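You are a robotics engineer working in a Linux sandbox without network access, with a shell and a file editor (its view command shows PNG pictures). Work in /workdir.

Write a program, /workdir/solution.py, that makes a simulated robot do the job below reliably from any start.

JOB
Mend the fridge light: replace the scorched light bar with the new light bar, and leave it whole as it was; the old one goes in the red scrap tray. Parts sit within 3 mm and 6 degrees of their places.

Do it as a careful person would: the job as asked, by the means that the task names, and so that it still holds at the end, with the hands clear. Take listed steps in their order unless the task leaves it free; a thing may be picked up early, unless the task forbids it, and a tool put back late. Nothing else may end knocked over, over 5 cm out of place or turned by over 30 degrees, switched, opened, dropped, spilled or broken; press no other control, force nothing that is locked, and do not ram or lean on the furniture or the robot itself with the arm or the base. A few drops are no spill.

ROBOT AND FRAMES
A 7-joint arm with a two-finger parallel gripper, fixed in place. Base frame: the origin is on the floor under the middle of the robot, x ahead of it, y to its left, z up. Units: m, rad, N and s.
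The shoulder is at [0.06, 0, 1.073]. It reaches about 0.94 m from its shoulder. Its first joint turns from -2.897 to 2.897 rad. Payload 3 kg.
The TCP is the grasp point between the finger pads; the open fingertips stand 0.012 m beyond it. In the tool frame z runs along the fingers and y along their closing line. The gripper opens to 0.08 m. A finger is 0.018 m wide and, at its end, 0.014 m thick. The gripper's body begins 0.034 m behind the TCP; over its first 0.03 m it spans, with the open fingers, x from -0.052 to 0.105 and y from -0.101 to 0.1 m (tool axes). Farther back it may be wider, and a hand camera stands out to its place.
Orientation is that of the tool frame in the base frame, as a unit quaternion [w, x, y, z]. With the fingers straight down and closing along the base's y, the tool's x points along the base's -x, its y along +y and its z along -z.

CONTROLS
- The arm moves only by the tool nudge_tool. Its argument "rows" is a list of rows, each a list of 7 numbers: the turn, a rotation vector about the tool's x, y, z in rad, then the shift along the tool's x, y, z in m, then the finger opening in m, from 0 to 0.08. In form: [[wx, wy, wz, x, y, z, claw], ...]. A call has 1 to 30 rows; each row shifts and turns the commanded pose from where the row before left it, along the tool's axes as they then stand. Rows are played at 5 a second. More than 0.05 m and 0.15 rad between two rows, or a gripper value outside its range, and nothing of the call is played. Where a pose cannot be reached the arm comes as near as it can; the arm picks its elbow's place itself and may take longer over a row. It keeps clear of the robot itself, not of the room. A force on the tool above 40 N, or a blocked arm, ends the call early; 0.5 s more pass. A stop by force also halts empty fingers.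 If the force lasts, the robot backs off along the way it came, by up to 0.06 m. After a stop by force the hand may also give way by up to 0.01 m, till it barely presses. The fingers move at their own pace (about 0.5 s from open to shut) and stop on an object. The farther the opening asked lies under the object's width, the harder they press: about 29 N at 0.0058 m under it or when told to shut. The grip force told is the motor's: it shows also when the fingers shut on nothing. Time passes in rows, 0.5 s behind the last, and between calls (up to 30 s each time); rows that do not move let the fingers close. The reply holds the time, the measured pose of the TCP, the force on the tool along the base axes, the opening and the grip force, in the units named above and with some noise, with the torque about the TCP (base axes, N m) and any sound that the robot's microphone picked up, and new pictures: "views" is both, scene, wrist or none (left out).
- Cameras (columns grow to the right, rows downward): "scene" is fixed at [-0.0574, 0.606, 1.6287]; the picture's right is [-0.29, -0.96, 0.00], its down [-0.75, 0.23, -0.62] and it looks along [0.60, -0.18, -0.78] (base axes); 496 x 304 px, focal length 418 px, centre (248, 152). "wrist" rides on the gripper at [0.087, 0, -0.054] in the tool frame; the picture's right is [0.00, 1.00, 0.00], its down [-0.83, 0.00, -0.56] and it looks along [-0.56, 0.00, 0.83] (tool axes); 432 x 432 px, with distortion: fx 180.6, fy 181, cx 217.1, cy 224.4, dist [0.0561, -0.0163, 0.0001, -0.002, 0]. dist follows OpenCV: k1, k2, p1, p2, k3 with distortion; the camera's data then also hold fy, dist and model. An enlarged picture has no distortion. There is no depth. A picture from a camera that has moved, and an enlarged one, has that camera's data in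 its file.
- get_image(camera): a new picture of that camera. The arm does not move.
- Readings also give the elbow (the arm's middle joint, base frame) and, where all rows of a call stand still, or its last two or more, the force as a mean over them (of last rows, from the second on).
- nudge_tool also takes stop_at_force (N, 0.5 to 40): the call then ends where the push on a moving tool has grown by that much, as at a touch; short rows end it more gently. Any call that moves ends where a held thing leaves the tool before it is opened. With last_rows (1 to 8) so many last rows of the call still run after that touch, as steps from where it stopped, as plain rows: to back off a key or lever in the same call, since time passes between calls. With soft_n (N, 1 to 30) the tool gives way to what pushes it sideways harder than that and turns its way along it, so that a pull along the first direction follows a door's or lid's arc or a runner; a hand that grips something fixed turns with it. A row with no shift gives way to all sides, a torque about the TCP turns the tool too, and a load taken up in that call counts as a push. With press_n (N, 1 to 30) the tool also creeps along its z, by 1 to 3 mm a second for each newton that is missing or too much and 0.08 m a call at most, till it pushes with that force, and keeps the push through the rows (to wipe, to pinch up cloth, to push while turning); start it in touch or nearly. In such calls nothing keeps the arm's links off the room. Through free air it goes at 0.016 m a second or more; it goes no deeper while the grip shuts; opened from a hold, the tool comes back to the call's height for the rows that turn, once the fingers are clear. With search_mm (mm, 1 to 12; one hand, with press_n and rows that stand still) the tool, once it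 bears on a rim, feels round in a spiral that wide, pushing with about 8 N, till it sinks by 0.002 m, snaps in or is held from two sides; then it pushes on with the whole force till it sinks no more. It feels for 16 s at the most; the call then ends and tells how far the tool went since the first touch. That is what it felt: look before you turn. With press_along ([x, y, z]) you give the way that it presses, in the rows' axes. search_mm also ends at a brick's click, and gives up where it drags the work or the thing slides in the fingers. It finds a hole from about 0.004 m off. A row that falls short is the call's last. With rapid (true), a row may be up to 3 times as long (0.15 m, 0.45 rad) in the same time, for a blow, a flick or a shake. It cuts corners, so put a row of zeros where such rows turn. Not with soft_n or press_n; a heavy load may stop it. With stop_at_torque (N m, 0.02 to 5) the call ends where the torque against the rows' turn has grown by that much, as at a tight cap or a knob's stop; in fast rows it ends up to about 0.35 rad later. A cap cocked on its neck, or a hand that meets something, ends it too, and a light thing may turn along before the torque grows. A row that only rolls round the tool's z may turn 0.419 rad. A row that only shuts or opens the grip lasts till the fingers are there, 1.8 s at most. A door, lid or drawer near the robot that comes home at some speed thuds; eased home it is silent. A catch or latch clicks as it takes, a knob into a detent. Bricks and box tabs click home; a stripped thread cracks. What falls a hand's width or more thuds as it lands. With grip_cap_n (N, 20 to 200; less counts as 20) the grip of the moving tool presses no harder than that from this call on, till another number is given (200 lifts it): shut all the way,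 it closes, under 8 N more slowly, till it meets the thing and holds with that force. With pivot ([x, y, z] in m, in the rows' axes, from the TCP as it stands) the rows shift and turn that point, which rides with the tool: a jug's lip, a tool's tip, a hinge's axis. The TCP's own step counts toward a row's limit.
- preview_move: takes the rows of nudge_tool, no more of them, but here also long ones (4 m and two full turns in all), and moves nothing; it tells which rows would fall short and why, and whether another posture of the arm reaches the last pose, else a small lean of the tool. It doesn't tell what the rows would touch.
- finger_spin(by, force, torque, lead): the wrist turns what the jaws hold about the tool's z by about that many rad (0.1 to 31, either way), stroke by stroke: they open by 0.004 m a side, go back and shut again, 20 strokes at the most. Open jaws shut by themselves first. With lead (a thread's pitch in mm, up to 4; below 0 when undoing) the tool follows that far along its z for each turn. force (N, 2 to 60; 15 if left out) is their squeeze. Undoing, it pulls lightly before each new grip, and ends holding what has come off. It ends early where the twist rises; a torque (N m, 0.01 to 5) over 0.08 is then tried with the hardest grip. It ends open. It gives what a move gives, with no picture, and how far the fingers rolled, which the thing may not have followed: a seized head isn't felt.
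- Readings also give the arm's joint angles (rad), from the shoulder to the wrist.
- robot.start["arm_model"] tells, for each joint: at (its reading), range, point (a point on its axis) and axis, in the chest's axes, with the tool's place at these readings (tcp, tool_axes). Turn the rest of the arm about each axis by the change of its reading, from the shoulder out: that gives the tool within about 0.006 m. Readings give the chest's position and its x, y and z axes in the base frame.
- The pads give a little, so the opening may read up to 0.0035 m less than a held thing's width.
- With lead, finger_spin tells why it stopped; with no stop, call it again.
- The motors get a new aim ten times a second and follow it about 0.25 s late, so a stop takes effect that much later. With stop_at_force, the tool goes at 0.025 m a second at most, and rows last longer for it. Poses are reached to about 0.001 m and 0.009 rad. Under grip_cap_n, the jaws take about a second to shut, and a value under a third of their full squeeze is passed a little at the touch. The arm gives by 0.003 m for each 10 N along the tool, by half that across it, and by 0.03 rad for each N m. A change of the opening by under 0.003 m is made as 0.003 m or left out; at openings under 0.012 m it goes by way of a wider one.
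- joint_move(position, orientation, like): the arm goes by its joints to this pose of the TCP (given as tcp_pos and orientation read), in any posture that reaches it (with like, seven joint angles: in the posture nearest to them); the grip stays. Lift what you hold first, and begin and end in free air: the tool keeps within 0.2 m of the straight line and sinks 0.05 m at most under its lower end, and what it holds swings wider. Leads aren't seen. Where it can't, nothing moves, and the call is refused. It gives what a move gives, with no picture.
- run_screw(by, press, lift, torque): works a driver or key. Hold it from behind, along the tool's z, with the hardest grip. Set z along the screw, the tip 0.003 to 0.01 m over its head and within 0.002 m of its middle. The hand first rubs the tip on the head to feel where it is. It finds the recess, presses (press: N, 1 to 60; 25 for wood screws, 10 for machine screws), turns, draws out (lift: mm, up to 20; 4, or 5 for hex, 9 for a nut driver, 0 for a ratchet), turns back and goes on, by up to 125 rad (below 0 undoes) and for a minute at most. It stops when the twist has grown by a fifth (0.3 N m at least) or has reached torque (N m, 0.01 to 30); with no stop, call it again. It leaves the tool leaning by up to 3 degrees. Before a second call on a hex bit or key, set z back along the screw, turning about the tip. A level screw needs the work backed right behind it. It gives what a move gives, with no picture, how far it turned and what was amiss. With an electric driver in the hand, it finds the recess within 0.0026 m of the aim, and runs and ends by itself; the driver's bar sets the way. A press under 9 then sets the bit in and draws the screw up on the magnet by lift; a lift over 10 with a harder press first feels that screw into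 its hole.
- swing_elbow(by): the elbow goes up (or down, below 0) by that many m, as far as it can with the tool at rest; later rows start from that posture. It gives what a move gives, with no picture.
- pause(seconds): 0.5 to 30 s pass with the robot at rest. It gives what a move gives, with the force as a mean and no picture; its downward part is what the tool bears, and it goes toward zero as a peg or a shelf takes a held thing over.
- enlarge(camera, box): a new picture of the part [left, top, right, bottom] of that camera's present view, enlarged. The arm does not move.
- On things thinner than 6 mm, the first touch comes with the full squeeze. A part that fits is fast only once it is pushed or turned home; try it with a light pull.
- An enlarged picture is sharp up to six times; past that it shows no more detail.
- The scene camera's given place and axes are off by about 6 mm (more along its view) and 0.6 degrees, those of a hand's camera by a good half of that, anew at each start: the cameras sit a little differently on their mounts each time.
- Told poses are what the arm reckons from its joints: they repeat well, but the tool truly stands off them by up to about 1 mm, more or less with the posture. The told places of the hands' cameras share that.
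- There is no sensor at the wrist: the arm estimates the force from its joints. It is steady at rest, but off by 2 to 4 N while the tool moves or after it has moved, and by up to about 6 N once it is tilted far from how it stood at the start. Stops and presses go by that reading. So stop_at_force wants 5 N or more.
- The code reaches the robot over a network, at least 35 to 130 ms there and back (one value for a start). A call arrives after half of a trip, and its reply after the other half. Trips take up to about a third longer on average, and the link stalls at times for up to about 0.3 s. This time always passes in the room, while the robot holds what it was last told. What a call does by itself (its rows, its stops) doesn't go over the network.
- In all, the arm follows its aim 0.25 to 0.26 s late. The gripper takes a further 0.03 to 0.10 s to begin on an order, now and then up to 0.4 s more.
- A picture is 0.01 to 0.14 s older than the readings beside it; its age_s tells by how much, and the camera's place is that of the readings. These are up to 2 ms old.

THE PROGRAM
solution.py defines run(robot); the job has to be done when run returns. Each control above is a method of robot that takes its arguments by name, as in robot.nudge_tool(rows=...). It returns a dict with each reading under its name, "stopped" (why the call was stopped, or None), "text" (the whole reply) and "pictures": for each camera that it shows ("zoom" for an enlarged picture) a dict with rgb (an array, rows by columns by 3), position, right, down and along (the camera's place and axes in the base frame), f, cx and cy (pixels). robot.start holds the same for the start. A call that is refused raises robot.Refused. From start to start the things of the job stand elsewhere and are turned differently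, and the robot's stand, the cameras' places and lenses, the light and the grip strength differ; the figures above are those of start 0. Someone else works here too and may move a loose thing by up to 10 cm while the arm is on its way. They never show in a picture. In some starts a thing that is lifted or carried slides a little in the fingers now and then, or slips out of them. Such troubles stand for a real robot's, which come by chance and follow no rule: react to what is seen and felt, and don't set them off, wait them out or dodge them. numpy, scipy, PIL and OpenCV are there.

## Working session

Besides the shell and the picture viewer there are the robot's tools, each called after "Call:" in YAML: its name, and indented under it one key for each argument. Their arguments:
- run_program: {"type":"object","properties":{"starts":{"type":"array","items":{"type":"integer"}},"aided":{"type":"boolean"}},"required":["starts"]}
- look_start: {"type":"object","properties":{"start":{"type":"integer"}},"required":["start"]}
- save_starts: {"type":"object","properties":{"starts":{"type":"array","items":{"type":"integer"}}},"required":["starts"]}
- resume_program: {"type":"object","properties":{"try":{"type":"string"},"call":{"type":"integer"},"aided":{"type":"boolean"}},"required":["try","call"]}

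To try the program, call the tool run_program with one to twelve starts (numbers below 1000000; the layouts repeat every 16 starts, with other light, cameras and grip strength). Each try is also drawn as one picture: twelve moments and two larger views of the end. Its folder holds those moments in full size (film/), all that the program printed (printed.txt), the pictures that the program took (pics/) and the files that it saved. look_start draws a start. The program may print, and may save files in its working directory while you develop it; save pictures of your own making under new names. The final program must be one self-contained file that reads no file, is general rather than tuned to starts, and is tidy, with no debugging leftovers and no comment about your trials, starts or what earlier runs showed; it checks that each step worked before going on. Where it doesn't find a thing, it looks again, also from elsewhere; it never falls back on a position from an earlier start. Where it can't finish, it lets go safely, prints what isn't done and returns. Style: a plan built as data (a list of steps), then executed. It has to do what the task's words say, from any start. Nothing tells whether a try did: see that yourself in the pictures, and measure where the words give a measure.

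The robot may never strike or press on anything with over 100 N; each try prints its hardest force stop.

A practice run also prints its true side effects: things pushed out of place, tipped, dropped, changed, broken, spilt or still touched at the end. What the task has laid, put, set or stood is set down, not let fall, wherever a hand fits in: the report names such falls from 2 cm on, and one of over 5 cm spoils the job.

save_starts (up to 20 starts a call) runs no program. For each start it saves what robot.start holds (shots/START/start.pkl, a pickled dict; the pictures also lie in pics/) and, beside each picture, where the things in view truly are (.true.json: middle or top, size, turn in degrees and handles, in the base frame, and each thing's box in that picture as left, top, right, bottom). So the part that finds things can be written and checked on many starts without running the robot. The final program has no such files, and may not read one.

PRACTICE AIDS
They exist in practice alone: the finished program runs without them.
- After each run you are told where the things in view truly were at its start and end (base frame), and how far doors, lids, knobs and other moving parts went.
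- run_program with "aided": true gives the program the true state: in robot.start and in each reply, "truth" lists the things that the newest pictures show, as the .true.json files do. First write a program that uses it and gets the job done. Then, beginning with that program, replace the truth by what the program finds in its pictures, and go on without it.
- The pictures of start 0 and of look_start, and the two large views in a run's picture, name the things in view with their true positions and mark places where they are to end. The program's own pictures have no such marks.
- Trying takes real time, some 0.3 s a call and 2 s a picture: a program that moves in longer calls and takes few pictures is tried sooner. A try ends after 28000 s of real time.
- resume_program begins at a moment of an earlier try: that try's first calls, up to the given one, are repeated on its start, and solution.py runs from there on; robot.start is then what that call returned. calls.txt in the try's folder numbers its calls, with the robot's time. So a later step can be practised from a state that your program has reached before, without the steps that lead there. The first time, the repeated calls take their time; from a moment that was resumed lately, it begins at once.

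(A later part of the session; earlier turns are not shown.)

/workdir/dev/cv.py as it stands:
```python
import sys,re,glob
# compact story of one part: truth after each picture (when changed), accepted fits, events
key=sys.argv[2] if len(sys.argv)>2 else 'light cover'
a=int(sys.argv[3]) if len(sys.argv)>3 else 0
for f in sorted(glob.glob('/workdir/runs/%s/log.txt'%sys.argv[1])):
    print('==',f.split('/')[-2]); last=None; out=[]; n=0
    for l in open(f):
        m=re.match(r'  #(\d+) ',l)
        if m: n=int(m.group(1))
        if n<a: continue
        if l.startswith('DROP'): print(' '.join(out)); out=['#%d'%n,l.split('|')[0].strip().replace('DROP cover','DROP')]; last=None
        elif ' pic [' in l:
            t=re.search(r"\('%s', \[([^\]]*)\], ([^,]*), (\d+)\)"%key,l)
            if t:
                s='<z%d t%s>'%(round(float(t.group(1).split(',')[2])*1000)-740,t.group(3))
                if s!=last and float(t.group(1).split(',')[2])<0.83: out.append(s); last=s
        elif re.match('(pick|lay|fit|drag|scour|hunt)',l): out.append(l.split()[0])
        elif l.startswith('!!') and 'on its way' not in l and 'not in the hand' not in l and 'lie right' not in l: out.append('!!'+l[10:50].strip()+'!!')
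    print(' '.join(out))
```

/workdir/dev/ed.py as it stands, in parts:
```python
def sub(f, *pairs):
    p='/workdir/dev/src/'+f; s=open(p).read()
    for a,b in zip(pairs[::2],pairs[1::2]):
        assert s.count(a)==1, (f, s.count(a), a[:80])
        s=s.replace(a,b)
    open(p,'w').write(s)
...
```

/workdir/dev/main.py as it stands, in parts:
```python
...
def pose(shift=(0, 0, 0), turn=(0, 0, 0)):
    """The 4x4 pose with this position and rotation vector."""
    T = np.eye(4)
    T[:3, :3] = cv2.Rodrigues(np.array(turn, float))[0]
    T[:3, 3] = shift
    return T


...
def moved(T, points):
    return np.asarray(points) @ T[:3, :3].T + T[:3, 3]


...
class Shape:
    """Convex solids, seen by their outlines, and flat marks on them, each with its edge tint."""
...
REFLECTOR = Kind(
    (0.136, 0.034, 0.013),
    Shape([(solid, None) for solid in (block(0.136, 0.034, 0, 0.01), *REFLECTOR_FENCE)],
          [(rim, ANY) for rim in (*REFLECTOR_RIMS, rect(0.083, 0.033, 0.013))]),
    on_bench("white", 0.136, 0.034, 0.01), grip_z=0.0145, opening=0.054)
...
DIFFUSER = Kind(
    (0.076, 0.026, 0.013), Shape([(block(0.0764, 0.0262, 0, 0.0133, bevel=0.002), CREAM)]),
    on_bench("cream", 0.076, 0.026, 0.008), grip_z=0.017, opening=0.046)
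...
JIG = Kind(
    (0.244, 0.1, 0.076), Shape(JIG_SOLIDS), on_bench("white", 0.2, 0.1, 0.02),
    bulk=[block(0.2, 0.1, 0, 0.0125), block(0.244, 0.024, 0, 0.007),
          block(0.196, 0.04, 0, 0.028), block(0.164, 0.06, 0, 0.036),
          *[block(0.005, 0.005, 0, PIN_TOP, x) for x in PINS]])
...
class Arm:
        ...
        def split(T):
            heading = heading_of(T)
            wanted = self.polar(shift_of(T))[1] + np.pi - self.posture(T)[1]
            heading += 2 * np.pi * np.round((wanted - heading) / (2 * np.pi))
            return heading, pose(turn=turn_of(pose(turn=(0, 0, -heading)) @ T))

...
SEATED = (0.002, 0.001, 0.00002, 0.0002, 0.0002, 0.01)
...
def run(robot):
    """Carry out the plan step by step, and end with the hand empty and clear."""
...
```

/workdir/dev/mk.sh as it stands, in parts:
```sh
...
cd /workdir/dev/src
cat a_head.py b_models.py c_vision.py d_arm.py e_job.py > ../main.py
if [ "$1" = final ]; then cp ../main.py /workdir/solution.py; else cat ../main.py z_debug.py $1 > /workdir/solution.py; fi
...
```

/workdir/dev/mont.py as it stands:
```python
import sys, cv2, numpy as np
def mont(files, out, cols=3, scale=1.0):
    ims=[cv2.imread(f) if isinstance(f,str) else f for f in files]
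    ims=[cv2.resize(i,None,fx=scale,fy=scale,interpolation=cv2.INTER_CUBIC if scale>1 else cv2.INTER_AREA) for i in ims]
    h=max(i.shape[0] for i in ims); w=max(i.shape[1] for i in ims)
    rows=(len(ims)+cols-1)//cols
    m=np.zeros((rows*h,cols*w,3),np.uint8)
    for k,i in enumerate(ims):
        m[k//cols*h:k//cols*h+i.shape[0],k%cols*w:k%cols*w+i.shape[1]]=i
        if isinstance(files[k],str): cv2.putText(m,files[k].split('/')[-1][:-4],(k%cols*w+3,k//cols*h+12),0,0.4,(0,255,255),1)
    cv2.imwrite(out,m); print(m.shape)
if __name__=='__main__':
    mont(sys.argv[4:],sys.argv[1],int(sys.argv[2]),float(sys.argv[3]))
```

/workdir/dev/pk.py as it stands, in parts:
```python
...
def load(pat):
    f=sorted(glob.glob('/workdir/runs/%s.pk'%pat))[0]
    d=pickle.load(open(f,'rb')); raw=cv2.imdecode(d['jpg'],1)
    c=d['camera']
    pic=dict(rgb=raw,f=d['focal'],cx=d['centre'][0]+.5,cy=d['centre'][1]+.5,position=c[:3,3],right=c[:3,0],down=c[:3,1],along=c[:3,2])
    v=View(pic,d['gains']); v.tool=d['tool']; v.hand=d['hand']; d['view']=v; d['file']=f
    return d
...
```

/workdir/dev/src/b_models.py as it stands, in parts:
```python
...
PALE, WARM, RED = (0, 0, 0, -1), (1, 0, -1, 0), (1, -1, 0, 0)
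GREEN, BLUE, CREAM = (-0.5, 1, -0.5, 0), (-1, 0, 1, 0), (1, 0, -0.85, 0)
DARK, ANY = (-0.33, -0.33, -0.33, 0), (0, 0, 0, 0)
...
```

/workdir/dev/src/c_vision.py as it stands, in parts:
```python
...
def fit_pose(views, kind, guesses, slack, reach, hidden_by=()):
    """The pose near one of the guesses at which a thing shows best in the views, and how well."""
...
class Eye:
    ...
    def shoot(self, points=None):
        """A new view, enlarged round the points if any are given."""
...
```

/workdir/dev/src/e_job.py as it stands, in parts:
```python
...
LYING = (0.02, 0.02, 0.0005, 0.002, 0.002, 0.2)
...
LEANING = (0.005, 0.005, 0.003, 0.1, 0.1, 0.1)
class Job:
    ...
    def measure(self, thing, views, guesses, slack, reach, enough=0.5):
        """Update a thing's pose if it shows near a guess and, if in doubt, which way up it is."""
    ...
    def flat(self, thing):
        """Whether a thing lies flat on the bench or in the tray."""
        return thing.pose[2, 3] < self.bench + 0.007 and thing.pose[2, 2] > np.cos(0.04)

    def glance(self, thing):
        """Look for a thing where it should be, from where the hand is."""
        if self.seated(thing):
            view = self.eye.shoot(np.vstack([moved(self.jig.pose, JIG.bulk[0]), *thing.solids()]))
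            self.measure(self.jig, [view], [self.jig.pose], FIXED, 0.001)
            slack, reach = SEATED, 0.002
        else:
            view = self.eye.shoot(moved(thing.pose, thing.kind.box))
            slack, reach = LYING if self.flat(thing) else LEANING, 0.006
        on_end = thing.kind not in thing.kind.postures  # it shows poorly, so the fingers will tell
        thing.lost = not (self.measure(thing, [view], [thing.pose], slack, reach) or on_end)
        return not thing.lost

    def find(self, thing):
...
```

View /workdir/pics/bm.png

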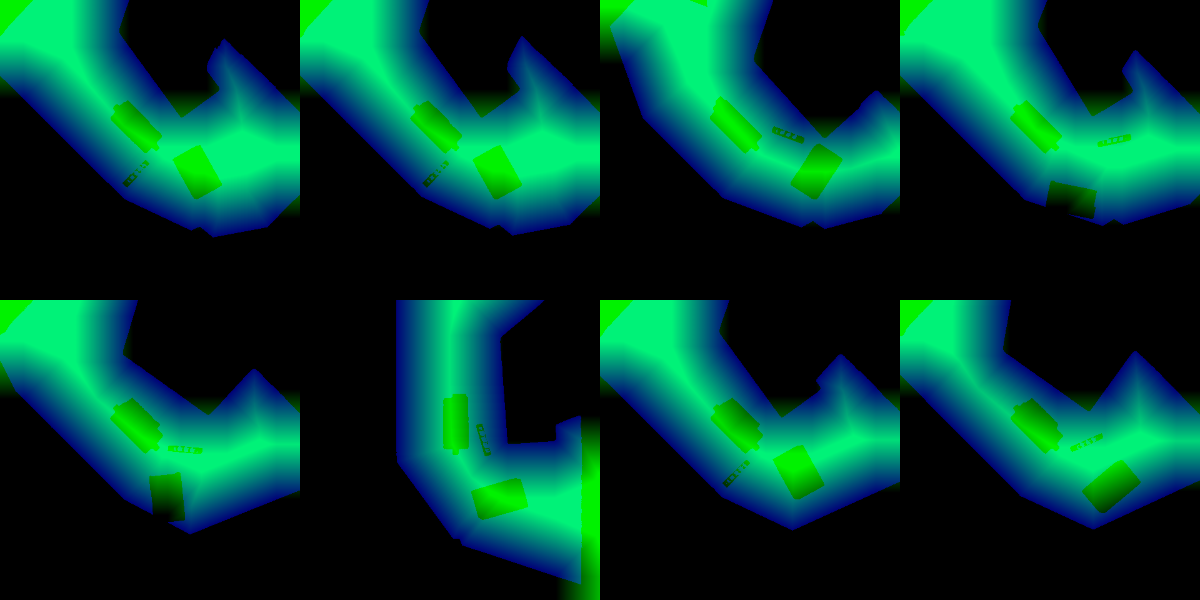

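Call:
run_program:
  starts: [128,129,130,131,132,133,134,135,136,139,143,153]
  aided: true

```text
start 128: the program ran to its end; ended at 432 s after 237 calls; force stops 0; side effects: none; picture: runs/042_start128/film.png
truly, at the start (base frame, m): new light bar middle [0.74, 0.565, 0.746], turned 85.0 degrees; reflector middle [0.414, 0.626, 0.792], turned -45.0 degrees; diffuser middle [0.414, 0.626, 0.802], turned -45.0 degrees; push clip middle [0.374, 0.665, 0.804], turned -45.0 degrees; push clip middle [0.453, 0.586, 0.804], turned -45.0 degrees; light cover middle [0.414, 0.626, 0.795], turned -45.0 degrees; scorched light bar middle [0.414, 0.626, 0.78], turned -45.0 degrees; red scrap tray top [0.502, 0.373, 0.744], turned -63.0 degrees; scrap tray middle [0.502, 0.373, 0.752], turned -63.0 degrees
truly, at the end (base frame, m): new light bar middle [0.414, 0.626, 0.78], turned -45.0 degrees; reflector middle [0.414, 0.626, 0.792], turned -45.0 degrees; diffuser middle [0.414, 0.626, 0.802], turned -45.0 degrees; push clip middle [0.374, 0.665, 0.804], turned -62.0 degrees; push clip middle [0.453, 0.586, 0.804], turned -44.0 degrees; light cover middle [0.414, 0.626, 0.795], turned -45.0 degrees; scorched light bar middle [0.502, 0.373, 0.75], turned -64.0 degrees; red scrap tray top [0.503, 0.373, 0.744], turned -63.0 degrees; scrap tray middle [0.503, 0.373, 0.752], turned -63.0 degrees; leaflet middle [0.581, 0.82, 0.873], turned -32.0 degrees
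calls 237 pics 56 ['the new bar does not lie right', 'the arm was stopped on its way', 'the second clip is not in the hand']

start 129: the program ran to its end; ended at 383 s after 224 calls; force stops 0; side effects: none; picture: runs/042_start129/film.png
truly, at the start (base frame, m): new light bar middle [0.353, 0.588, 0.746], turned 34.0 degrees; reflector middle [0.272, 0.697, 0.792], turned -45.0 degrees; diffuser middle [0.272, 0.697, 0.802], turned -45.0 degrees; push clip middle [0.232, 0.736, 0.804], turned -45.0 degrees; push clip middle [0.312, 0.657, 0.804], turned -45.0 degrees; light cover middle [0.272, 0.697, 0.795], turned -45.0 degrees; scorched light bar middle [0.272, 0.697, 0.78], turned -45.0 degrees; red scrap tray top [0.603, 0.637, 0.744], turned -1.0 degrees
truly, at the end (base frame, m): new light bar middle [0.272, 0.697, 0.78], turned -45.0 degrees; reflector middle [0.272, 0.697, 0.792], turned -45.0 degrees; diffuser middle [0.272, 0.698, 0.802], turned -45.0 degrees; push clip middle [0.232, 0.736, 0.804], turned -45.0 degrees; push clip middle [0.312, 0.657, 0.804], turned -46.0 degrees; light cover middle [0.272, 0.697, 0.795], turned -45.0 degrees; scorched light bar middle [0.592, 0.637, 0.75], turned 170.0 degrees; red scrap tray top [0.603, 0.637, 0.744], turned -1.0 degrees
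calls 224 pics 52 ['the new bar does not lie right']

start 130: the program ran to its end; ended at 333 s after 209 calls; force stops 0; side effects: none; picture: runs/042_start130/film.png
truly, at the start (base frame, m): new light bar middle [0.551, 0.542, 0.746], turned 44.0 degrees; reflector middle [0.343, 0.626, 0.792], turned -45.0 degrees; diffuser middle [0.343, 0.626, 0.802], turned -45.0 degrees; push clip middle [0.303, 0.665, 0.804], turned -45.0 degrees; push clip middle [0.382, 0.586, 0.804], turned -45.0 degrees; light cover middle [0.343, 0.626, 0.795], turned -45.0 degrees; scorched light bar middle [0.343, 0.626, 0.78], turned -45.0 degrees; red scrap tray top [0.473, 0.373, 0.744], turned -34.0 degrees; scrap tray middle [0.473, 0.373, 0.752], turned -34.0 degrees
truly, at the end (base frame, m): new light bar middle [0.343, 0.627, 0.78], turned -45.0 degrees; reflector middle [0.343, 0.626, 0.792], turned -45.0 degrees; diffuser middle [0.343, 0.626, 0.802], turned -45.0 degrees; push clip middle [0.303, 0.665, 0.804], turned -46.0 degrees; push clip middle [0.382, 0.586, 0.804], turned -46.0 degrees; light cover middle [0.343, 0.626, 0.795], turned -45.0 degrees; scorched light bar middle [0.473, 0.375, 0.75], turned -34.0 degrees; red scrap tray top [0.473, 0.373, 0.744], turned -34.0 degrees; scrap tray middle [0.473, 0.373, 0.752], turned -34.0 degrees
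calls 209 pics 49

start 131: the program ran to its end; ended at 339 s after 209 calls; force stops 0; side effects: none; picture: runs/042_start131/film.png
truly, at the start (base frame, m): new light bar middle [0.82, 0.13, 0.746], turned -174.0 degrees; reflector middle [0.635, 0.45, 0.792], turned -90.0 degrees; diffuser middle [0.635, 0.45, 0.802], turned -90.0 degrees; push clip middle [0.635, 0.506, 0.804], turned -90.0 degrees; push clip middle [0.635, 0.394, 0.804], turned -90.0 degrees; light cover middle [0.635, 0.45, 0.795], turned -90.0 degrees; scorched light bar middle [0.635, 0.45, 0.78], turned -90.0 degrees; red scrap tray top [0.598, 0.106, 0.744], turned -70.0 degrees; scrap tray middle [0.598, 0.106, 0.752], turned -70.0 degrees
truly, at the end (base frame, m): new light bar middle [0.635, 0.45, 0.78], turned -90.0 degrees; reflector middle [0.635, 0.45, 0.792], turned -90.0 degrees; diffuser middle [0.636, 0.45, 0.802], turned -90.0 degrees; push clip middle [0.635, 0.506, 0.804], turned -90.0 degrees; push clip middle [0.635, 0.394, 0.804], turned -90.0 degrees; light cover middle [0.635, 0.45, 0.795], turned -90.0 degrees; scorched light bar middle [0.598, 0.107, 0.75], turned -70.0 degrees; red scrap tray top [0.598, 0.107, 0.744], turned -70.0 degrees; leaflet middle [0.887, 0.421, 0.873], turned -75.0 degrees
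calls 209 pics 49

start 132: the program ran to its end; ended at 370 s after 223 calls; force stops 0; side effects: none; picture: runs/042_start132/film.png
truly, at the start (base frame, m): new light bar middle [0.63, 0.587, 0.746], turned -90.0 degrees; reflector middle [0.272, 0.697, 0.792], turned -45.0 degrees; diffuser middle [0.272, 0.697, 0.802], turned -45.0 degrees; push clip middle [0.233, 0.736, 0.804], turned -45.0 degrees; push clip middle [0.312, 0.657, 0.804], turned -45.0 degrees; light cover middle [0.272, 0.697, 0.795], turned -45.0 degrees; scorched light bar middle [0.272, 0.697, 0.78], turned -45.0 degrees; red scrap tray top [0.43, 0.522, 0.744], turned 100.0 degrees; scrap tray middle [0.43, 0.522, 0.752], turned 100.0 degrees
truly, at the end (base frame, m): new light bar middle [0.273, 0.697, 0.78], turned -45.0 degrees; reflector middle [0.273, 0.697, 0.792], turned -45.0 degrees; diffuser middle [0.273, 0.697, 0.802], turned -45.0 degrees; push clip middle [0.233, 0.736, 0.804], turned -43.0 degrees; push clip middle [0.312, 0.657, 0.804], turned -45.0 degrees; light cover middle [0.272, 0.697, 0.795], turned -45.0 degrees; scorched light bar middle [0.431, 0.523, 0.75], turned -80.0 degrees; red scrap tray top [0.43, 0.522, 0.744], turned 100.0 degrees; scrap tray middle [0.43, 0.522, 0.752], turned 100.0 degrees
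calls 223 pics 52 ['the new bar does not lie right']

start 133: the program ran to its end; ended at 330 s after 209 calls; force stops 0; side effects: none; picture: runs/042_start133/film.png
truly, at the start (base frame, m): new light bar middle [0.424, 0.517, 0.746], turned -80.0 degrees; reflector middle [0.272, 0.626, 0.792], turned -45.0 degrees; diffuser middle [0.272, 0.626, 0.802], turned -45.0 degrees; push clip middle [0.233, 0.665, 0.804], turned -45.0 degrees; push clip middle [0.312, 0.586, 0.804], turned -45.0 degrees; light cover middle [0.272, 0.626, 0.795], turned -45.0 degrees; scorched light bar middle [0.272, 0.626, 0.78], turned -45.0 degrees; red scrap tray top [0.296, 0.381, 0.744], turned -48.0 degrees; scrap tray middle [0.296, 0.381, 0.752], turned -48.0 degrees
truly, at the end (base frame, m): new light bar middle [0.272, 0.626, 0.78], turned -45.0 degrees; reflector middle [0.273, 0.626, 0.792], turned -45.0 degrees; diffuser middle [0.273, 0.626, 0.802], turned -45.0 degrees; push clip middle [0.233, 0.665, 0.804], turned -47.0 degrees; push clip middle [0.312, 0.586, 0.804], turned -45.0 degrees; light cover middle [0.272, 0.626, 0.795], turned -45.0 degrees; scorched light bar middle [0.296, 0.382, 0.75], turned -48.0 degrees; red scrap tray top [0.296, 0.381, 0.744], turned -48.0 degrees; scrap tray middle [0.296, 0.381, 0.752], turned -48.0 degrees
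calls 209 pics 49

start 134: the program ran to its end; ended at 379 s after 224 calls; force stops 0; side effects: none; picture: runs/042_start134/film.png
truly, at the start (base frame, m): new light bar middle [0.557, 0.639, 0.746], turned 151.0 degrees; reflector middle [0.201, 0.697, 0.792], turned -45.0 degrees; diffuser middle [0.201, 0.697, 0.802], turned -45.0 degrees; push clip middle [0.162, 0.736, 0.804], turned -45.0 degrees; push clip middle [0.241, 0.657, 0.804], turned -45.0 degrees; light cover middle [0.201, 0.697, 0.795], turned -45.0 degrees; scorched light bar middle [0.201, 0.697, 0.78], turned -45.0 degrees; red scrap tray top [0.423, 0.481, 0.744], turned 20.0 degrees
truly, at the end (base frame, m): new light bar middle [0.202, 0.697, 0.78], turned 135.0 degrees; reflector middle [0.202, 0.697, 0.792], turned -45.0 degrees; diffuser middle [0.202, 0.697, 0.802], turned -45.0 degrees; push clip middle [0.162, 0.736, 0.804], turned -45.0 degrees; push clip middle [0.241, 0.657, 0.804], turned -46.0 degrees; light cover middle [0.201, 0.697, 0.795], turned -45.0 degrees; scorched light bar middle [0.423, 0.481, 0.75], turned 20.0 degrees; red scrap tray top [0.423, 0.481, 0.744], turned 20.0 degrees; scrap tray middle [0.423, 0.481, 0.752], turned 20.0 degrees
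calls 224 pics 52 ['the new bar does not lie right']

start 135: the program ran to its end; ended at 361 s after 220 calls; force stops 0; side effects: none; picture: runs/042_start135/film.png
truly, at the start (base frame, m): new light bar middle [0.442, 0.546, 0.746], turned -31.0 degrees; reflector middle [0.131, 0.626, 0.792], turned -45.0 degrees; diffuser middle [0.131, 0.626, 0.802], turned -45.0 degrees; push clip middle [0.091, 0.665, 0.804], turned -45.0 degrees; push clip middle [0.17, 0.586, 0.804], turned -45.0 degrees; light cover middle [0.131, 0.626, 0.795], turned -45.0 degrees; scorched light bar middle [0.131, 0.626, 0.78], turned -45.0 degrees; red scrap tray top [0.276, 0.409, 0.744], turned -30.0 degrees; scrap tray middle [0.276, 0.409, 0.752], turned -30.0 degrees
truly, at the end (base frame, m): new light bar middle [0.131, 0.626, 0.78], turned -44.0 degrees; reflector middle [0.131, 0.626, 0.792], turned -45.0 degrees; diffuser middle [0.131, 0.626, 0.802], turned -45.0 degrees; push clip middle [0.091, 0.665, 0.804], turned -45.0 degrees; push clip middle [0.17, 0.586, 0.804], turned -35.0 degrees; light cover middle [0.131, 0.626, 0.795], turned -45.0 degrees; scorched light bar middle [0.277, 0.409, 0.75], turned -30.0 degrees; red scrap tray top [0.276, 0.409, 0.744], turned -30.0 degrees; scrap tray middle [0.276, 0.409, 0.752], turned -30.0 degrees
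calls 220 pics 53 ['the arm was stopped on its way', 'the first clip is not in the hand']

start 136: the program ran to its end; ended at 397 s after 246 calls; force stops 0; side effects: none; picture: runs/042_start136/film.png
truly, at the start (base frame, m): new light bar middle [0.43, 0.579, 0.746], turned 43.0 degrees; reflector middle [0.131, 0.626, 0.792], turned -45.0 degrees; diffuser middle [0.131, 0.626, 0.802], turned -45.0 degrees; push clip middle [0.091, 0.665, 0.804], turned -45.0 degrees; push clip middle [0.17, 0.586, 0.804], turned -45.0 degrees; light cover middle [0.131, 0.626, 0.795], turned -45.0 degrees; scorched light bar middle [0.131, 0.626, 0.78], turned -45.0 degrees; red scrap tray top [0.27, 0.483, 0.744], turned -147.0 degrees; scrap tray middle [0.27, 0.483, 0.752], turned -147.0 degrees
truly, at the end (base frame, m): new light bar middle [0.131, 0.626, 0.78], turned -45.0 degrees; reflector middle [0.131, 0.626, 0.792], turned -45.0 degrees; diffuser middle [0.131, 0.626, 0.802], turned -45.0 degrees; push clip middle [0.091, 0.665, 0.804], turned -48.0 degrees; push clip middle [0.17, 0.586, 0.804], turned -45.0 degrees; light cover middle [0.131, 0.626, 0.795], turned -45.0 degrees; scorched light bar middle [0.27, 0.483, 0.75], turned 33.0 degrees; red scrap tray top [0.27, 0.483, 0.744], turned -147.0 degrees; scrap tray middle [0.27, 0.483, 0.752], turned -147.0 degrees; leaflet middle [0.27, 0.85, 0.873], turned -31.0 degrees
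calls 246 pics 72 ['the diffuser does not lie right']

start 139: the program ran to its end; ended at 343 s after 210 calls; force stops 0; side effects: none; picture: runs/042_start139/film.png
truly, at the start (base frame, m): new light bar middle [0.717, 0.165, 0.746], turned -167.0 degrees; reflector middle [0.485, 0.5, 0.792], turned -90.0 degrees; diffuser middle [0.485, 0.5, 0.802], turned -90.0 degrees; push clip middle [0.485, 0.556, 0.804], turned -90.0 degrees; push clip middle [0.485, 0.444, 0.804], turned -90.0 degrees; light cover middle [0.485, 0.5, 0.795], turned -90.0 degrees; scorched light bar middle [0.485, 0.5, 0.78], turned -90.0 degrees; red scrap tray top [0.364, 0.325, 0.744], turned -75.0 degrees; scrap tray middle [0.364, 0.325, 0.752], turned -75.0 degrees
truly, at the end (base frame, m): new light bar middle [0.486, 0.5, 0.78], turned -90.0 degrees; reflector middle [0.486, 0.5, 0.792], turned -90.0 degrees; diffuser middle [0.485, 0.5, 0.802], turned -90.0 degrees; push clip middle [0.485, 0.556, 0.804], turned -91.0 degrees; push clip middle [0.485, 0.444, 0.804], turned -90.0 degrees; light cover middle [0.485, 0.5, 0.795], turned -90.0 degrees; scorched light bar middle [0.365, 0.325, 0.75], turned -75.0 degrees; red scrap tray top [0.364, 0.325, 0.744], turned -75.0 degrees; scrap tray middle [0.364, 0.325, 0.752], turned -75.0 degrees; leaflet middle [0.727, 0.506, 0.873], turned -91.0 degrees
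calls 210 pics 49

start 143: the program ran to its end; ended at 344 s after 209 calls; force stops 0; side effects: none; picture: runs/042_start143/film.png
truly, at the start (base frame, m): new light bar middle [0.592, 0.335, 0.746], turned 106.0 degrees; reflector middle [0.485, 0.4, 0.792], turned -90.0 degrees; diffuser middle [0.485, 0.4, 0.802], turned -90.0 degrees; push clip middle [0.485, 0.456, 0.804], turned -90.0 degrees; push clip middle [0.485, 0.344, 0.804], turned -90.0 degrees; light cover middle [0.485, 0.4, 0.795], turned -90.0 degrees; scorched light bar middle [0.485, 0.4, 0.78], turned -90.0 degrees; red scrap tray top [0.649, 0.105, 0.744], turned 16.0 degrees
truly, at the end (base frame, m): new light bar middle [0.485, 0.4, 0.78], turned 90.0 degrees; reflector middle [0.485, 0.4, 0.792], turned -90.0 degrees; diffuser middle [0.486, 0.401, 0.802], turned -90.0 degrees; push clip middle [0.485, 0.456, 0.804], turned -91.0 degrees; push clip middle [0.485, 0.344, 0.804], turned -91.0 degrees; light cover middle [0.485, 0.4, 0.795], turned -90.0 degrees; scorched light bar middle [0.649, 0.106, 0.75], turned -164.0 degrees; red scrap tray top [0.649, 0.105, 0.744], turned 16.0 degrees
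calls 209 pics 49

start 153: the program ran to its end; ended at 531 s after 303 calls; force stops 0; side effects: none; picture: runs/042_start153/film.png
truly, at the start (base frame, m): new light bar middle [0.307, 0.55, 0.746], turned -134.0 degrees; reflector middle [0.307, 0.732, 0.792], turned -45.0 degrees; diffuser middle [0.307, 0.732, 0.802], turned -45.0 degrees; push clip middle [0.268, 0.772, 0.804], turned -45.0 degrees; push clip middle [0.347, 0.692, 0.804], turned -45.0 degrees; light cover middle [0.307, 0.732, 0.795], turned -45.0 degrees; scorched light bar middle [0.307, 0.732, 0.78], turned -45.0 degrees; red scrap tray top [0.543, 0.554, 0.744], turned 119.0 degrees; scrap tray middle [0.543, 0.554, 0.752], turned 119.0 degrees
truly, at the end (base frame, m): new light bar middle [0.308, 0.732, 0.78], turned -45.0 degrees; reflector middle [0.308, 0.732, 0.792], turned -45.0 degrees; diffuser middle [0.308, 0.732, 0.802], turned -45.0 degrees; push clip middle [0.268, 0.772, 0.804], turned -166.0 degrees; push clip middle [0.347, 0.692, 0.804], turned -45.0 degrees; light cover middle [0.307, 0.732, 0.795], turned -45.0 degrees; scorched light bar middle [0.542, 0.555, 0.75], turned -61.0 degrees; red scrap tray top [0.543, 0.554, 0.744], turned 119.0 degrees
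calls 303 pics 86 ['the arm was stopped on its way', 'the second clip is not in the hand', 'the second clip does not lie right', 'the second clip does not lie right', 'the second clip does not lie right', 'the second clip does not lie right']
```

```bash
cd /workdir; python3 dev/cv.py "042_start136" 'diffuser' | cut -c1-600; grep -n -B8 -A22 '!! Setback the diffuser' runs/042_start136/log.txt | cut -c1-170 | grep -v "^[0-9]*-    matches" | head -40; echo; python3 dev/cv.py "042_start153" 'push clip' | cut -c1-900
```

```text
== 042_start136
hunt <z62 t0> hunt pick lay pick lay <z56 t0> <z6 t0> pick lay pick lay pick lay pick lay pick fit pick fit pick fit pick fit pick fit <z85 t0> <z62 t0> hunt pick fit <z82 t1> <z62 t0> pick fit
329-  #187 t315.9 n1 {'stop_at_force': 6} at -0.9 0.5 75.7 | 1 -2 1  err -0.0 0.2 -0.6 | 1 4 1  F [0.5, -0.2, -0.7] w25.2/0 g40 q7 -0.56,0.71,0.54  
330-  #188 t317.4 n6 {'stop_at_force': 6} at -1.5 0.6 72.0 | 1 -2 1  err -0.6 0.3 5.7 | 1 4 1  F [0.6, -0.5, 0.6] w25.2/0 g40 q7 -0.56,0.71,0.54 stopped in row 5: touch w
331-  #189 t318.6 n2  at -1.4 0.5 72.0 | 1 -2 1  err -0.5 0.3 0.0 | 1 4 1  F [0.7, -0.7, -0.1] w45.9/46 g0 q7 -0.56,0.71,0.54  
332-  #190 t319.8 n3  at -0.8 -0.0 112.2 | 1 -2 1  err 0.0 -0.3 0.2 | 1 4 1  F [0.5, -2.1, 0.3] w45.9/46 g0 q7 -0.58,0.77,0.59  
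333-  #191 t320.6 n1  at 0.7 -0.2 125.0 | 1 -2 1  err 0.7 -0.2 0.0 | 1 -2 1  F [0.3, -0.4, 0.0] w45.9/46 g0 q7 -0.59,0.79,0.60  
334-  #192 pic [111, 73, 319, 281] ('new light bar', [0.131, 0.626, 0.78], -45.0, 0) ('reflector', [0.131, 0.626, 0.792], -45.0, 0) ('diffuser', [0.131, 0.626, 0.802], -4
335-    fit JIG sup 0.99  at -0.1 -0.2 -0.0 | -0 0 -0  moved -0.1 -0.2 -0.0 | -0 0 -0
336-    fit DIFFUSER sup 0.38  at -0.8 0.8 56.0 | -0 0 -5  moved -1.0 0.7 0.0 | -0 0 -5
337:!! Setback the diffuser does not lie right
338-move diffuser seat (cpu 29.6)
339-find diffuser (cpu 29.6)
340-hunt (cpu 29.6)
341-  #193 t325.1 n18  at 62.6 -77.7 359.2 | 102 204 -896  err 0.0 0.2 -0.8 | 3 0 -2  F [0.3, -0.4, 0.5] w79.9/80 g0 q7 -0.16,0.85,0.74  
342-  #194 pic [0, 0, 432, 432] ('new light bar', [0.131, 0.626, 0.78], -45.0, 0) ('reflector', [0.131, 0.626, 0.792], -45.0, 0) ('diffuser', [0.131, 0.626, 0.802], -45.0
344-    fit LEAFLET sup 0.96  at -36.1 165.2 0.0 | 0 0 241  moved 5.7 1.9 0.0 | 0 0 19
346-  #195 pic [0, 119, 72, 191] ('new light bar', [0.131, 0.626, 0.78], -45.0, 0) ('reflector', [0.131, 0.626, 0.792], -45.0, 0) ('diffuser', [0.131, 0.626, 0.802], -45.
347-    fit DIFFUSER sup 0.00  at 383.8 298.8 0.0 | 0 -0 1685  moved 0.0 0.0 0.0 | 0 0 -0
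348-    fit DIFFUSER_SIDE sup 0.00  at 383.8 298.8 0.0 | 0 -0 1685  moved 0.0 0.0 0.0 | 0 0 -0
349-  #196 pic [0, 71, 72, 143] ('new light bar', [0.131, 0.626, 0.78], -45.0, 0) ('reflector', [0.131, 0.626, 0.792], -45.0, 0) ('diffuser', [0.131, 0.626, 0.802], -45.0
350-    fit DIFFUSER sup 0.00  at 380.2 178.6 0.0 | 0 -0 1685  moved 0.0 -0.0 0.0 | 0 0 -0
351-    fit DIFFUSER_SIDE sup 0.00  at 380.2 178.6 0.0 | 0 -0 1685  moved 0.0 -0.0 0.0 | 0 0 -0
352-  #197 pic [0, 35, 80, 115] ('new light bar', [0.131, 0.626, 0.78], -45.0, 0) ('reflector', [0.131, 0.626, 0.792], -45.0, 0) ('diffuser', [0.131, 0.626, 0.802], -45.0
353-    fit DIFFUSER sup 0.00  at 378.4 116.8 0.0 | 0 -0 1685  moved 0.0 -0.0 0.0 | 0 0 -0
354-    fit DIFFUSER_SIDE sup 0.00  at 378.4 116.8 0.0 | 0 -0 1685  moved 0.0 -0.0 0.0 | 0 0 -0
355-  #198 pic [0, 99, 72, 171] ('new light bar', [0.131, 0.626, 0.78], -45.0, 0) ('reflector', [0.131, 0.626, 0.792], -45.0, 0) ('diffuser', [0.131, 0.626, 0.802], -45.0
356-    fit DIFFUSER sup 0.00  at 382.0 244.0 0.0 | 0 -0 1685  moved -0.0 -0.0 0.0 | 0 0 -0
357-    fit DIFFUSER_SIDE sup 0.00  at 382.0 244.0 0.0 | 0 -0 1685  moved -0.0 -0.0 0.0 | 0 0 -0
358-  #199 pic [0, 0, 88, 88] ('new light bar', [0.131, 0.626, 0.78], -45.0, 0) ('reflector', [0.131, 0.626, 0.792], -45.0, 0) ('diffuser', [0.131, 0.626, 0.802], -45.0, 
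359-    fit DIFFUSER sup 0.00  at 376.7 51.3 0.0 | 0 -0 1685  moved 0.0 -0.0 0.0 | 0 0 -0

== 042_start153
hunt <z64 t0> hunt pick lay pick lay pick lay pick lay <z59 t1> <z7 t0> pick lay pick lay pick fit pick fit pick fit hunt <z10 t130> pick lay <z7 t180> hunt pick lay <z8 t87> pick lay pick lay <z7 t0> pick fit <z86 t0> <z64 t0> pick fit pick fit pick fit
```

```bash
cd /workdir; grep -n "fit DIFFUSER sup" runs/042_start136/log.txt | awk '$5>0.2' | cut -c1-150; python3 dev/mont.py pics/m1.png 3 0.9 $(ls runs/042_start136/fit/*DIFFUSER.jpg | sed -n '1p') runs/042_start136/fit/192_*DIFFUSER.jpg $(ls runs/042_start136/fit/*DIFFUSER.jpg | tail -1); python3 - <<'EOF'
import glob,re,collections,numpy as np
# supports of seated glances, per kind, over recent runs
S=collections.defaultdict(list)
for f in glob.glob('runs/04[012]_*/log.txt'):
    L=open(f).read().split('\n')
    for i,l in enumerate(L):
        if l.startswith('    fit JIG') and L[i+1].startswith('    fit '):
            w=L[i+1].split(); S[w[1]].append(float(w[3]))
for k,v in S.items(): print(k,len(v),np.sort(v)[:8],np.median(v))
EOF
```

```text
76:    fit DIFFUSER sup 0.87  at -0.1 0.2 56.0 | 0 -0 -3  moved -0.2 0.0 0.0 | 0 -0 -1
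88:    fit DIFFUSER sup 1.00  at -13.6 -138.1 48.8 | 1 -0 1  moved -0.2 0.0 -3.3 | -0 3 0
96:    fit DIFFUSER sup 0.99  at -13.3 -137.2 -0.2 | 0 -0 1  moved -0.6 -0.4 -0.2 | 0 -0 1
315:    fit DIFFUSER sup 1.00  at -12.8 -137.3 -0.7 | -0 -1 2  moved 0.2 -0.1 -0.5 | -0 -1 0
326:    fit DIFFUSER sup 0.81  at -0.9 0.3 77.9 | -2 1 2  moved 0.2 0.0 0.5 | -0 5 0
336:    fit DIFFUSER sup 0.38  at -0.8 0.8 56.0 | -0 0 -5  moved -1.0 0.7 0.0 | -0 0 -5
401:    fit DIFFUSER sup 0.68  at -0.2 0.7 55.6 | 112 72 45  moved -0.2 0.7 -0.4 | 112 72 45
404:    fit DIFFUSER sup 0.85  at 4.2 0.1 59.4 | -2 -0 -0  moved 4.1 -0.3 4.2 | -114 -72 -45
415:    fit DIFFUSER sup 0.83  at -5.2 0.3 74.8 | -1 1 2  moved -4.5 0.0 -3.4 | -0 3 -0
425:    fit DIFFUSER sup 0.75  at -0.2 0.7 56.0 | -0 0 1  moved -0.3 0.8 -0.0 | -0 0 2
(389, 1167, 3)
COVER 63 [1. 1. 1. 1. 1. 1. 1. 1.] 1.0
DIFFUSER 64 [0.38 0.53 0.55 0.66 0.75 0.81 0.83 0.87] 1.0
CLIP 126 [0.92 0.92 0.93 1.   1.   1.   1.   1.  ] 1.0
REFLECTOR 63 [0.51 0.54 0.56 0.56 0.56 0.57 0.57 0.58] 0.72
SCORCHED_BAR 32 [0.74 0.75 0.76 0.76 0.76 0.77 0.77 0.77] 0.78
NEW_BAR 31 [0.92 0.94 1.   1.   1.   1.   1.   1.  ] 1.0
```

View /workdir/pics/m1.png

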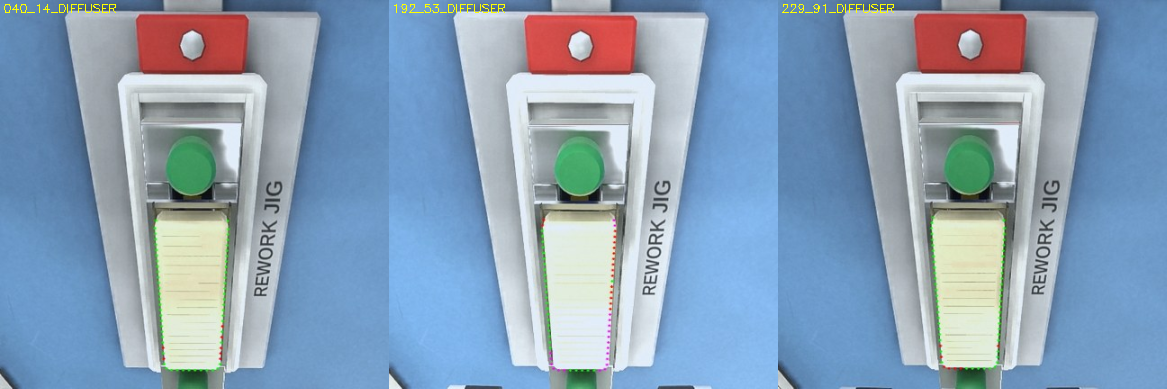

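```bash
cd /workdir; cat dev/pk.py; python3 - <<'EOF'
import glob,pickle,numpy as np,subprocess
rows=[]
for f in glob.glob('runs/04[012]_*/fit/*_REFLECTOR.pk'):
    d=pickle.load(open(f,'rb'))
    if d['slack'][0]==0.002: rows.append((d['sup'],f))
rows.sort()
print(rows[:4],rows[-1])
subprocess.run(['python3','dev/mont.py','pics/m1.png','3','1.0']+[f.replace('.pk','.jpg') for _,f in (rows[0],rows[1],rows[-1])])
EOF
```

```text
import sys,pickle,glob,cv2,numpy as np
sys.path.insert(0,'/workdir/dev')
import main as M
from main import *
def load(pat):
    f=sorted(glob.glob('/workdir/runs/%s.pk'%pat))[0]
    d=pickle.load(open(f,'rb')); raw=cv2.imdecode(d['jpg'],1)
    c=d['camera']
    pic=dict(rgb=raw,f=d['focal'],cx=d['centre'][0]+.5,cy=d['centre'][1]+.5,position=c[:3,3],right=c[:3,0],down=c[:3,1],along=c[:3,2])
    v=View(pic,d['gains']); v.tool=d['tool']; v.hand=d['hand']; d['view']=v; d['file']=f
    return d
def tw(T): return ' '.join('%.1f' % v for v in shift_of(T) * 1000) + ' | ' + ' '.join('%.0f' % v for v in turn_of(T) * 1000)
def draw(view, shape, T, hidden, s=2, dots=True):
    im=np.clip(view.rgb,0,255).astype(np.uint8)[:,:,::-1].copy()
    im=cv2.resize(im,None,fx=s,fy=s,interpolation=cv2.INTER_CUBIC)
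    if dots:
        c=moved(inv(view.camera)@T,shape.corners)
        i,j,t,normal,tint=edge_samples(view,shape,c,view.screens(hidden))
        at=view.pixels(c[i]+t*(c[j]-c[i]))
        if len(i):
            off,found=nearest_edges(view,at,normal,tint,2.0)
            for a,o,g in zip(at,off,found):
                cv2.circle(im,tuple(((a+.5)*s*16-8).astype(int).tolist()),20,(0,255,0) if g and abs(o)<1.3 else (0,0,255) if g else (255,0,255),-1,cv2.LINE_AA,4)
    return im
(432, 1296, 3)
[(np.float64(0.5141171138387882), 'runs/042_start139/fit/146_40_REFLECTOR.pk'), (np.float64(0.5387106349589714), 'runs/040_start112/fit/079_24_REFLECTOR.pk'), (np.float64(0.555064259927819), 'runs/040_start116/fit/153_41_REFLECTOR.pk'), (np.float64(0.5605232963666782), 'runs/042_start133/fit/145_40_REFLECTOR.pk')] (np.float64(0.841407344725995), 'runs/040_start113/fit/154_42_REFLECTOR.pk')
```

View /workdir/pics/m1.png

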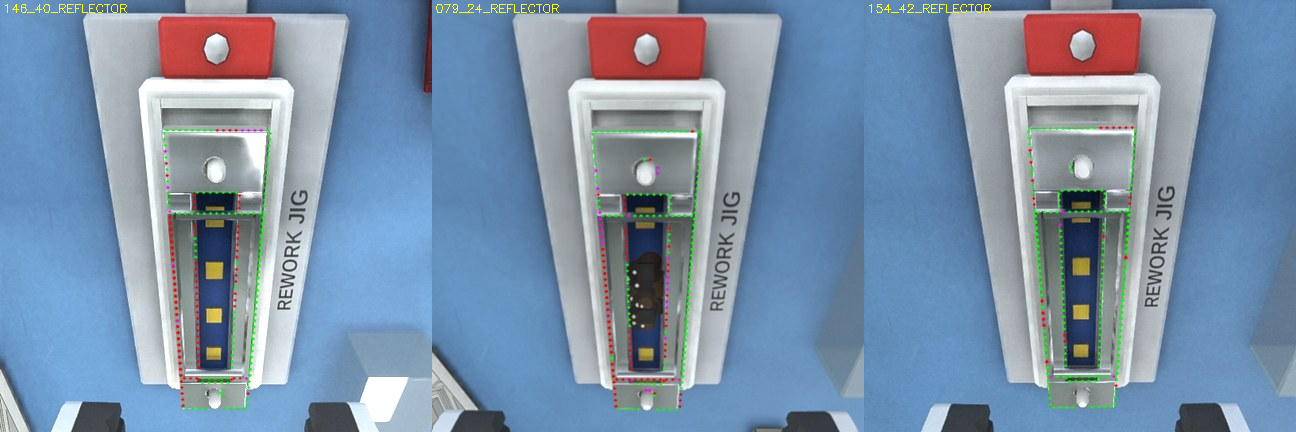

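```bash
cd /workdir/dev; cat > t8.py <<'EOF'
from pk import *
import collections
def seated_files(name):
    out=[]
    for f in sorted(glob.glob('/workdir/runs/04[012]_*/fit/*_%s.pk'%name)):
        if f.split('/')[-1].split('_',2)[2]!=name+'.pk': continue
        d=pickle.load(open(f,'rb'))
        if d['slack'][0]==0.002: out.append(load(f[len('/workdir/runs/'):-3]))
    return out
R=seated_files('REFLECTOR'); B=seated_files('NEW_BAR')+seated_files('SCORCHED_BAR'); D=seated_files('DIFFUSER')
def stats(v): v=np.sort(v); return 'n%d low %s med %.2f high %s'%(len(v),v[:5].round(2),np.median(v),v[-3:].round(2))
hid=R[0]['hidden']
for label,ys,reach in (('one',[0],0.002),('three',[0,.0008,-.0008],0.002),('three r1',[0,.0008,-.0008],0.001),('five r1',[0,.0007,-.0007,.0014,-.0014],0.001)):
    res=[fit_pose([d['view']],REFLECTOR,[d['guess']@pose((0,y,0)) for y in ys],SEATED,reach,d['hidden']) for d in R]
    neg=[fit_pose([d['view']],REFLECTOR,[d['jig']@pose((0,y,0.046)) for y in ys],SEATED,reach,d['hidden'])[1] for d in B[::2]]
    print(label,'pos',stats([r[1] for r in res]),'y sd %.2f'%np.std([(inv(d['jig'])@r[0])[1,3]*1000 for d,r in zip(R,res)]),'| neg',stats(neg))
for b in (-0.85,-0.7,-0.5,-0.3):
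    k=replace(DIFFUSER,shape=Shape([(DIFFUSER.shape.corners,(1,0,b,0))]))
    res=[fit_pose([d['view']],k,[d['guess']],SEATED,0.002,d['hidden']) for d in D]
    neg=[fit_pose([d['view']],k,[d['jig']@pose((0,0,0.056))],SEATED,0.002,d['hidden'])[1] for d in R]
    print(b,'pos',stats([r[1] for r in res]),'xy sd',np.std([(inv(d['jig'])@r[0])[:2,3]*1000 for d,r in zip(D,res)],axis=0).round(2),'| neg',stats(neg))
EOF
time python3 t8.py
```

```text
one pos n63 low [0.51 0.54 0.56 0.56 0.56] med 0.72 high [0.83 0.83 0.84] y sd 0.34 | neg n32 low [0.23 0.24 0.25 0.25 0.25] med 0.29 high [0.42 0.42 0.43]
three pos n63 low [0.65 0.67 0.67 0.68 0.69] med 0.76 high [0.84 0.86 0.89] y sd 0.37 | neg n32 low [0.24 0.25 0.26 0.27 0.27] med 0.31 high [0.42 0.43 0.44]
three r1 pos n63 low [0.48 0.65 0.66 0.66 0.68] med 0.76 high [0.86 0.88 0.88] y sd 0.36 | neg n32 low [0.24 0.25 0.26 0.26 0.26] med 0.30 high [0.42 0.42 0.44]
five r1 pos n63 low [0.48 0.65 0.67 0.68 0.68] med 0.76 high [0.86 0.88 0.9 ] y sd 0.37 | neg n32 low [0.24 0.25 0.26 0.26 0.27] med 0.31 high [0.42 0.42 0.44]
-0.85 pos n64 low [0.38 0.53 0.55 0.66 0.75] med 1.00 high [1. 1. 1.] xy sd [0.52 0.37] | neg n63 low [0. 0. 0. 0. 0.] med 0.00 high [0.1  0.12 0.13]
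-0.7 pos n64 low [0.93 0.94 0.96 0.97 0.97] med 1.00 high [1. 1. 1.] xy sd [0.46 0.35] | neg n63 low [0.04 0.07 0.07 0.08 0.08] med 0.18 high [0.31 0.32 0.39]
-0.5 pos n64 low [1. 1. 1. 1. 1.] med 1.00 high [1. 1. 1.] xy sd [0.46 0.34] | neg n63 low [0.12 0.16 0.19 0.2  0.22] med 0.30 high [0.44 0.46 0.51]
-0.3 pos n64 low [1. 1. 1. 1. 1.] med 1.00 high [1. 1. 1.] xy sd [0.46 0.34] | neg n63 low [0.23 0.25 0.27 0.28 0.29] med 0.36 high [0.53 0.54 0.56]
real	0m52.319s
user	0m50.923s
sys	0m1.112s
```

```bash
cd /workdir/dev; cat > t9.py <<'EOF'
from pk import *
import collections
k=replace(DIFFUSER,shape=Shape([(DIFFUSER.shape.corners,(1,0,-0.72,0))]))
G=collections.defaultdict(list)
for f in sorted(glob.glob('/workdir/runs/04[012]_*/fit/*_DIFFUSER.pk')+glob.glob('/workdir/runs/033_*/fit/*_DIFFUSER.pk')):
    d=load(f[len('/workdir/runs/'):-3])
    if d['slack'][0]==0.002 or d['more']: continue
    a=fit_pose([d['view']],DIFFUSER,[d['guess']],d['slack'],d['reach'],d['hidden'])
    b=fit_pose([d['view']],k,[d['guess']],d['slack'],d['reach'],d['hidden'])
    tr=[t['centre'] for t in d['truth'] or [] if t['name']=='diffuser']
    e=[norm(moved(x[0],(0,0,.0065))-tr[0])*1000 if tr else -1 for x in (a,b)]
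    G[d['slack'],d['reach']].append((a[1],b[1],*e))
for key,v in G.items():
    v=np.array(v); real=(v[:,2]<12)&(v[:,2]>=0)
    print(key,len(v)); 
    if real.any(): print('  real old',np.sort(v[real,0])[:5].round(2),'new',np.sort(v[real,1])[:5].round(2),'err',v[real,2:].mean(0).round(2),v[real,2:].max(0).round(1))
    if (~real).any(): print('  false old',np.sort(v[~real,0])[-5:].round(2),'new',np.sort(v[~real,1])[-5:].round(2))
EOF
python3 t9.py
```

```text
((0.003, 2e-05, 0.003, 0.0002, 0.05, 0.0002), 0.002) 85
  real old [0.63 0.64 0.64 0.65 0.69] new [0.62 0.62 0.64 0.69 0.69] err [1.09 1.11] [3.  3.1]
((0.02, 0.02, 0.0005, 0.002, 0.002, 0.2), 0.006) 88
  real old [0.96 0.96 0.97 0.98 0.98] new [1. 1. 1. 1. 1.] err [0.89 0.9 ] [2.6 2.7]
  false old [0. 0.] new [0. 0.]
((0.005, 0.001, 0.005, 0.05, 0.1, 0.05), 0.004) 5
  real old [0.84 0.84 0.91 0.93 1.  ] new [0.85 0.87 0.87 0.95 1.  ] err [1.06 1.07] [1.8 1.9]
((0.02, 0.02, 0.0005, 0.002, 0.002, 0.2), 0.012) 19
  real old [0.96 0.98 0.98] new [0.98 0.98 1.  ] err [1.37 1.41] [1.7 1.8]
  false old [0. 0. 0. 0. 0.] new [0. 0. 0. 0. 0.]
((0.003, 0.0005, 0.003, 0.0002, 0.05, 0.0002), 0.002) 1
  real old [1.] new [1.] err [0.77 0.76] [0.8 0.8]
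((0.005, 0.005, 0.003, 0.1, 0.1, 0.1), 0.006) 1
  real old [0.85] new [0.91] err [5.37 0.66] [5.4 0.7]
```

```bash
cd /workdir; PYTHONPATH=dev python3 - <<'EOF'
from ed import *
sub('b_models.py', "(1, 0, -0.85, 0)", "(1, 0, -0.72, 0)")
sub('e_job.py',
"""            slack, reach = SEATED, 0.002
        else:
            view = self.eye.shoot(moved(thing.pose, thing.kind.box))
            slack, reach = LYING if self.flat(thing) else LEANING, 0.006
        on_end = thing.kind not in thing.kind.postures  # it shows poorly, so the fingers will tell
        thing.lost = not (self.measure(thing, [view], [thing.pose], slack, reach) or on_end)
""",
"""            slack, reach = SEATED, 0.002
        else:
            view = self.eye.shoot(moved(thing.pose, thing.kind.box))
            slack, reach = LYING if self.flat(thing) else LEANING, 0.006
        guesses = [thing.pose @ pose((0, aside, 0)) for aside in (0, 0.0008, -0.0008)]
        on_end = thing.kind not in thing.kind.postures  # it shows poorly, so the fingers will tell
        thing.lost = not (self.measure(thing, [view], guesses, slack, reach) or on_end)
""")
EOF
dev/mk.sh; python3 - <<'EOF'
import glob,pickle,collections,numpy as np
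N={'NEW_BAR':'new light bar','SCORCHED_BAR':'scorched light bar','REFLECTOR':'reflector','DIFFUSER':'diffuser','CLIP':'push clip','COVER':'light cover','TRAY':'red scrap tray','COVERED_JIG':'light cover'}
G=collections.defaultdict(list)
for f in glob.glob('runs/04[012]_*/fit/*.pk'):
    d=pickle.load(open(f,'rb'))
    if d['name'] not in N or d['slack'][0]==0.002: continue
    tr=[np.linalg.norm(np.array(t['centre'])[:2]-d['T'][:2,3]) for t in d['truth'] or [] if t['name']==N[d['name']]]
    real=bool(tr) and min(tr)<0.015
    G[d['name'],d['slack'][0],d['reach'],real].append(d['sup'])
for k in sorted(G):
    v=np.sort(G[k]); print(k,len(v),(v[:6] if k[3] else v[-4:]).round(2))
EOF
```

```text
1545 dev/main.pyTraceback (most recent call last):
  File "<stdin>", line 7, in <module>
KeyError: 'centre'
```

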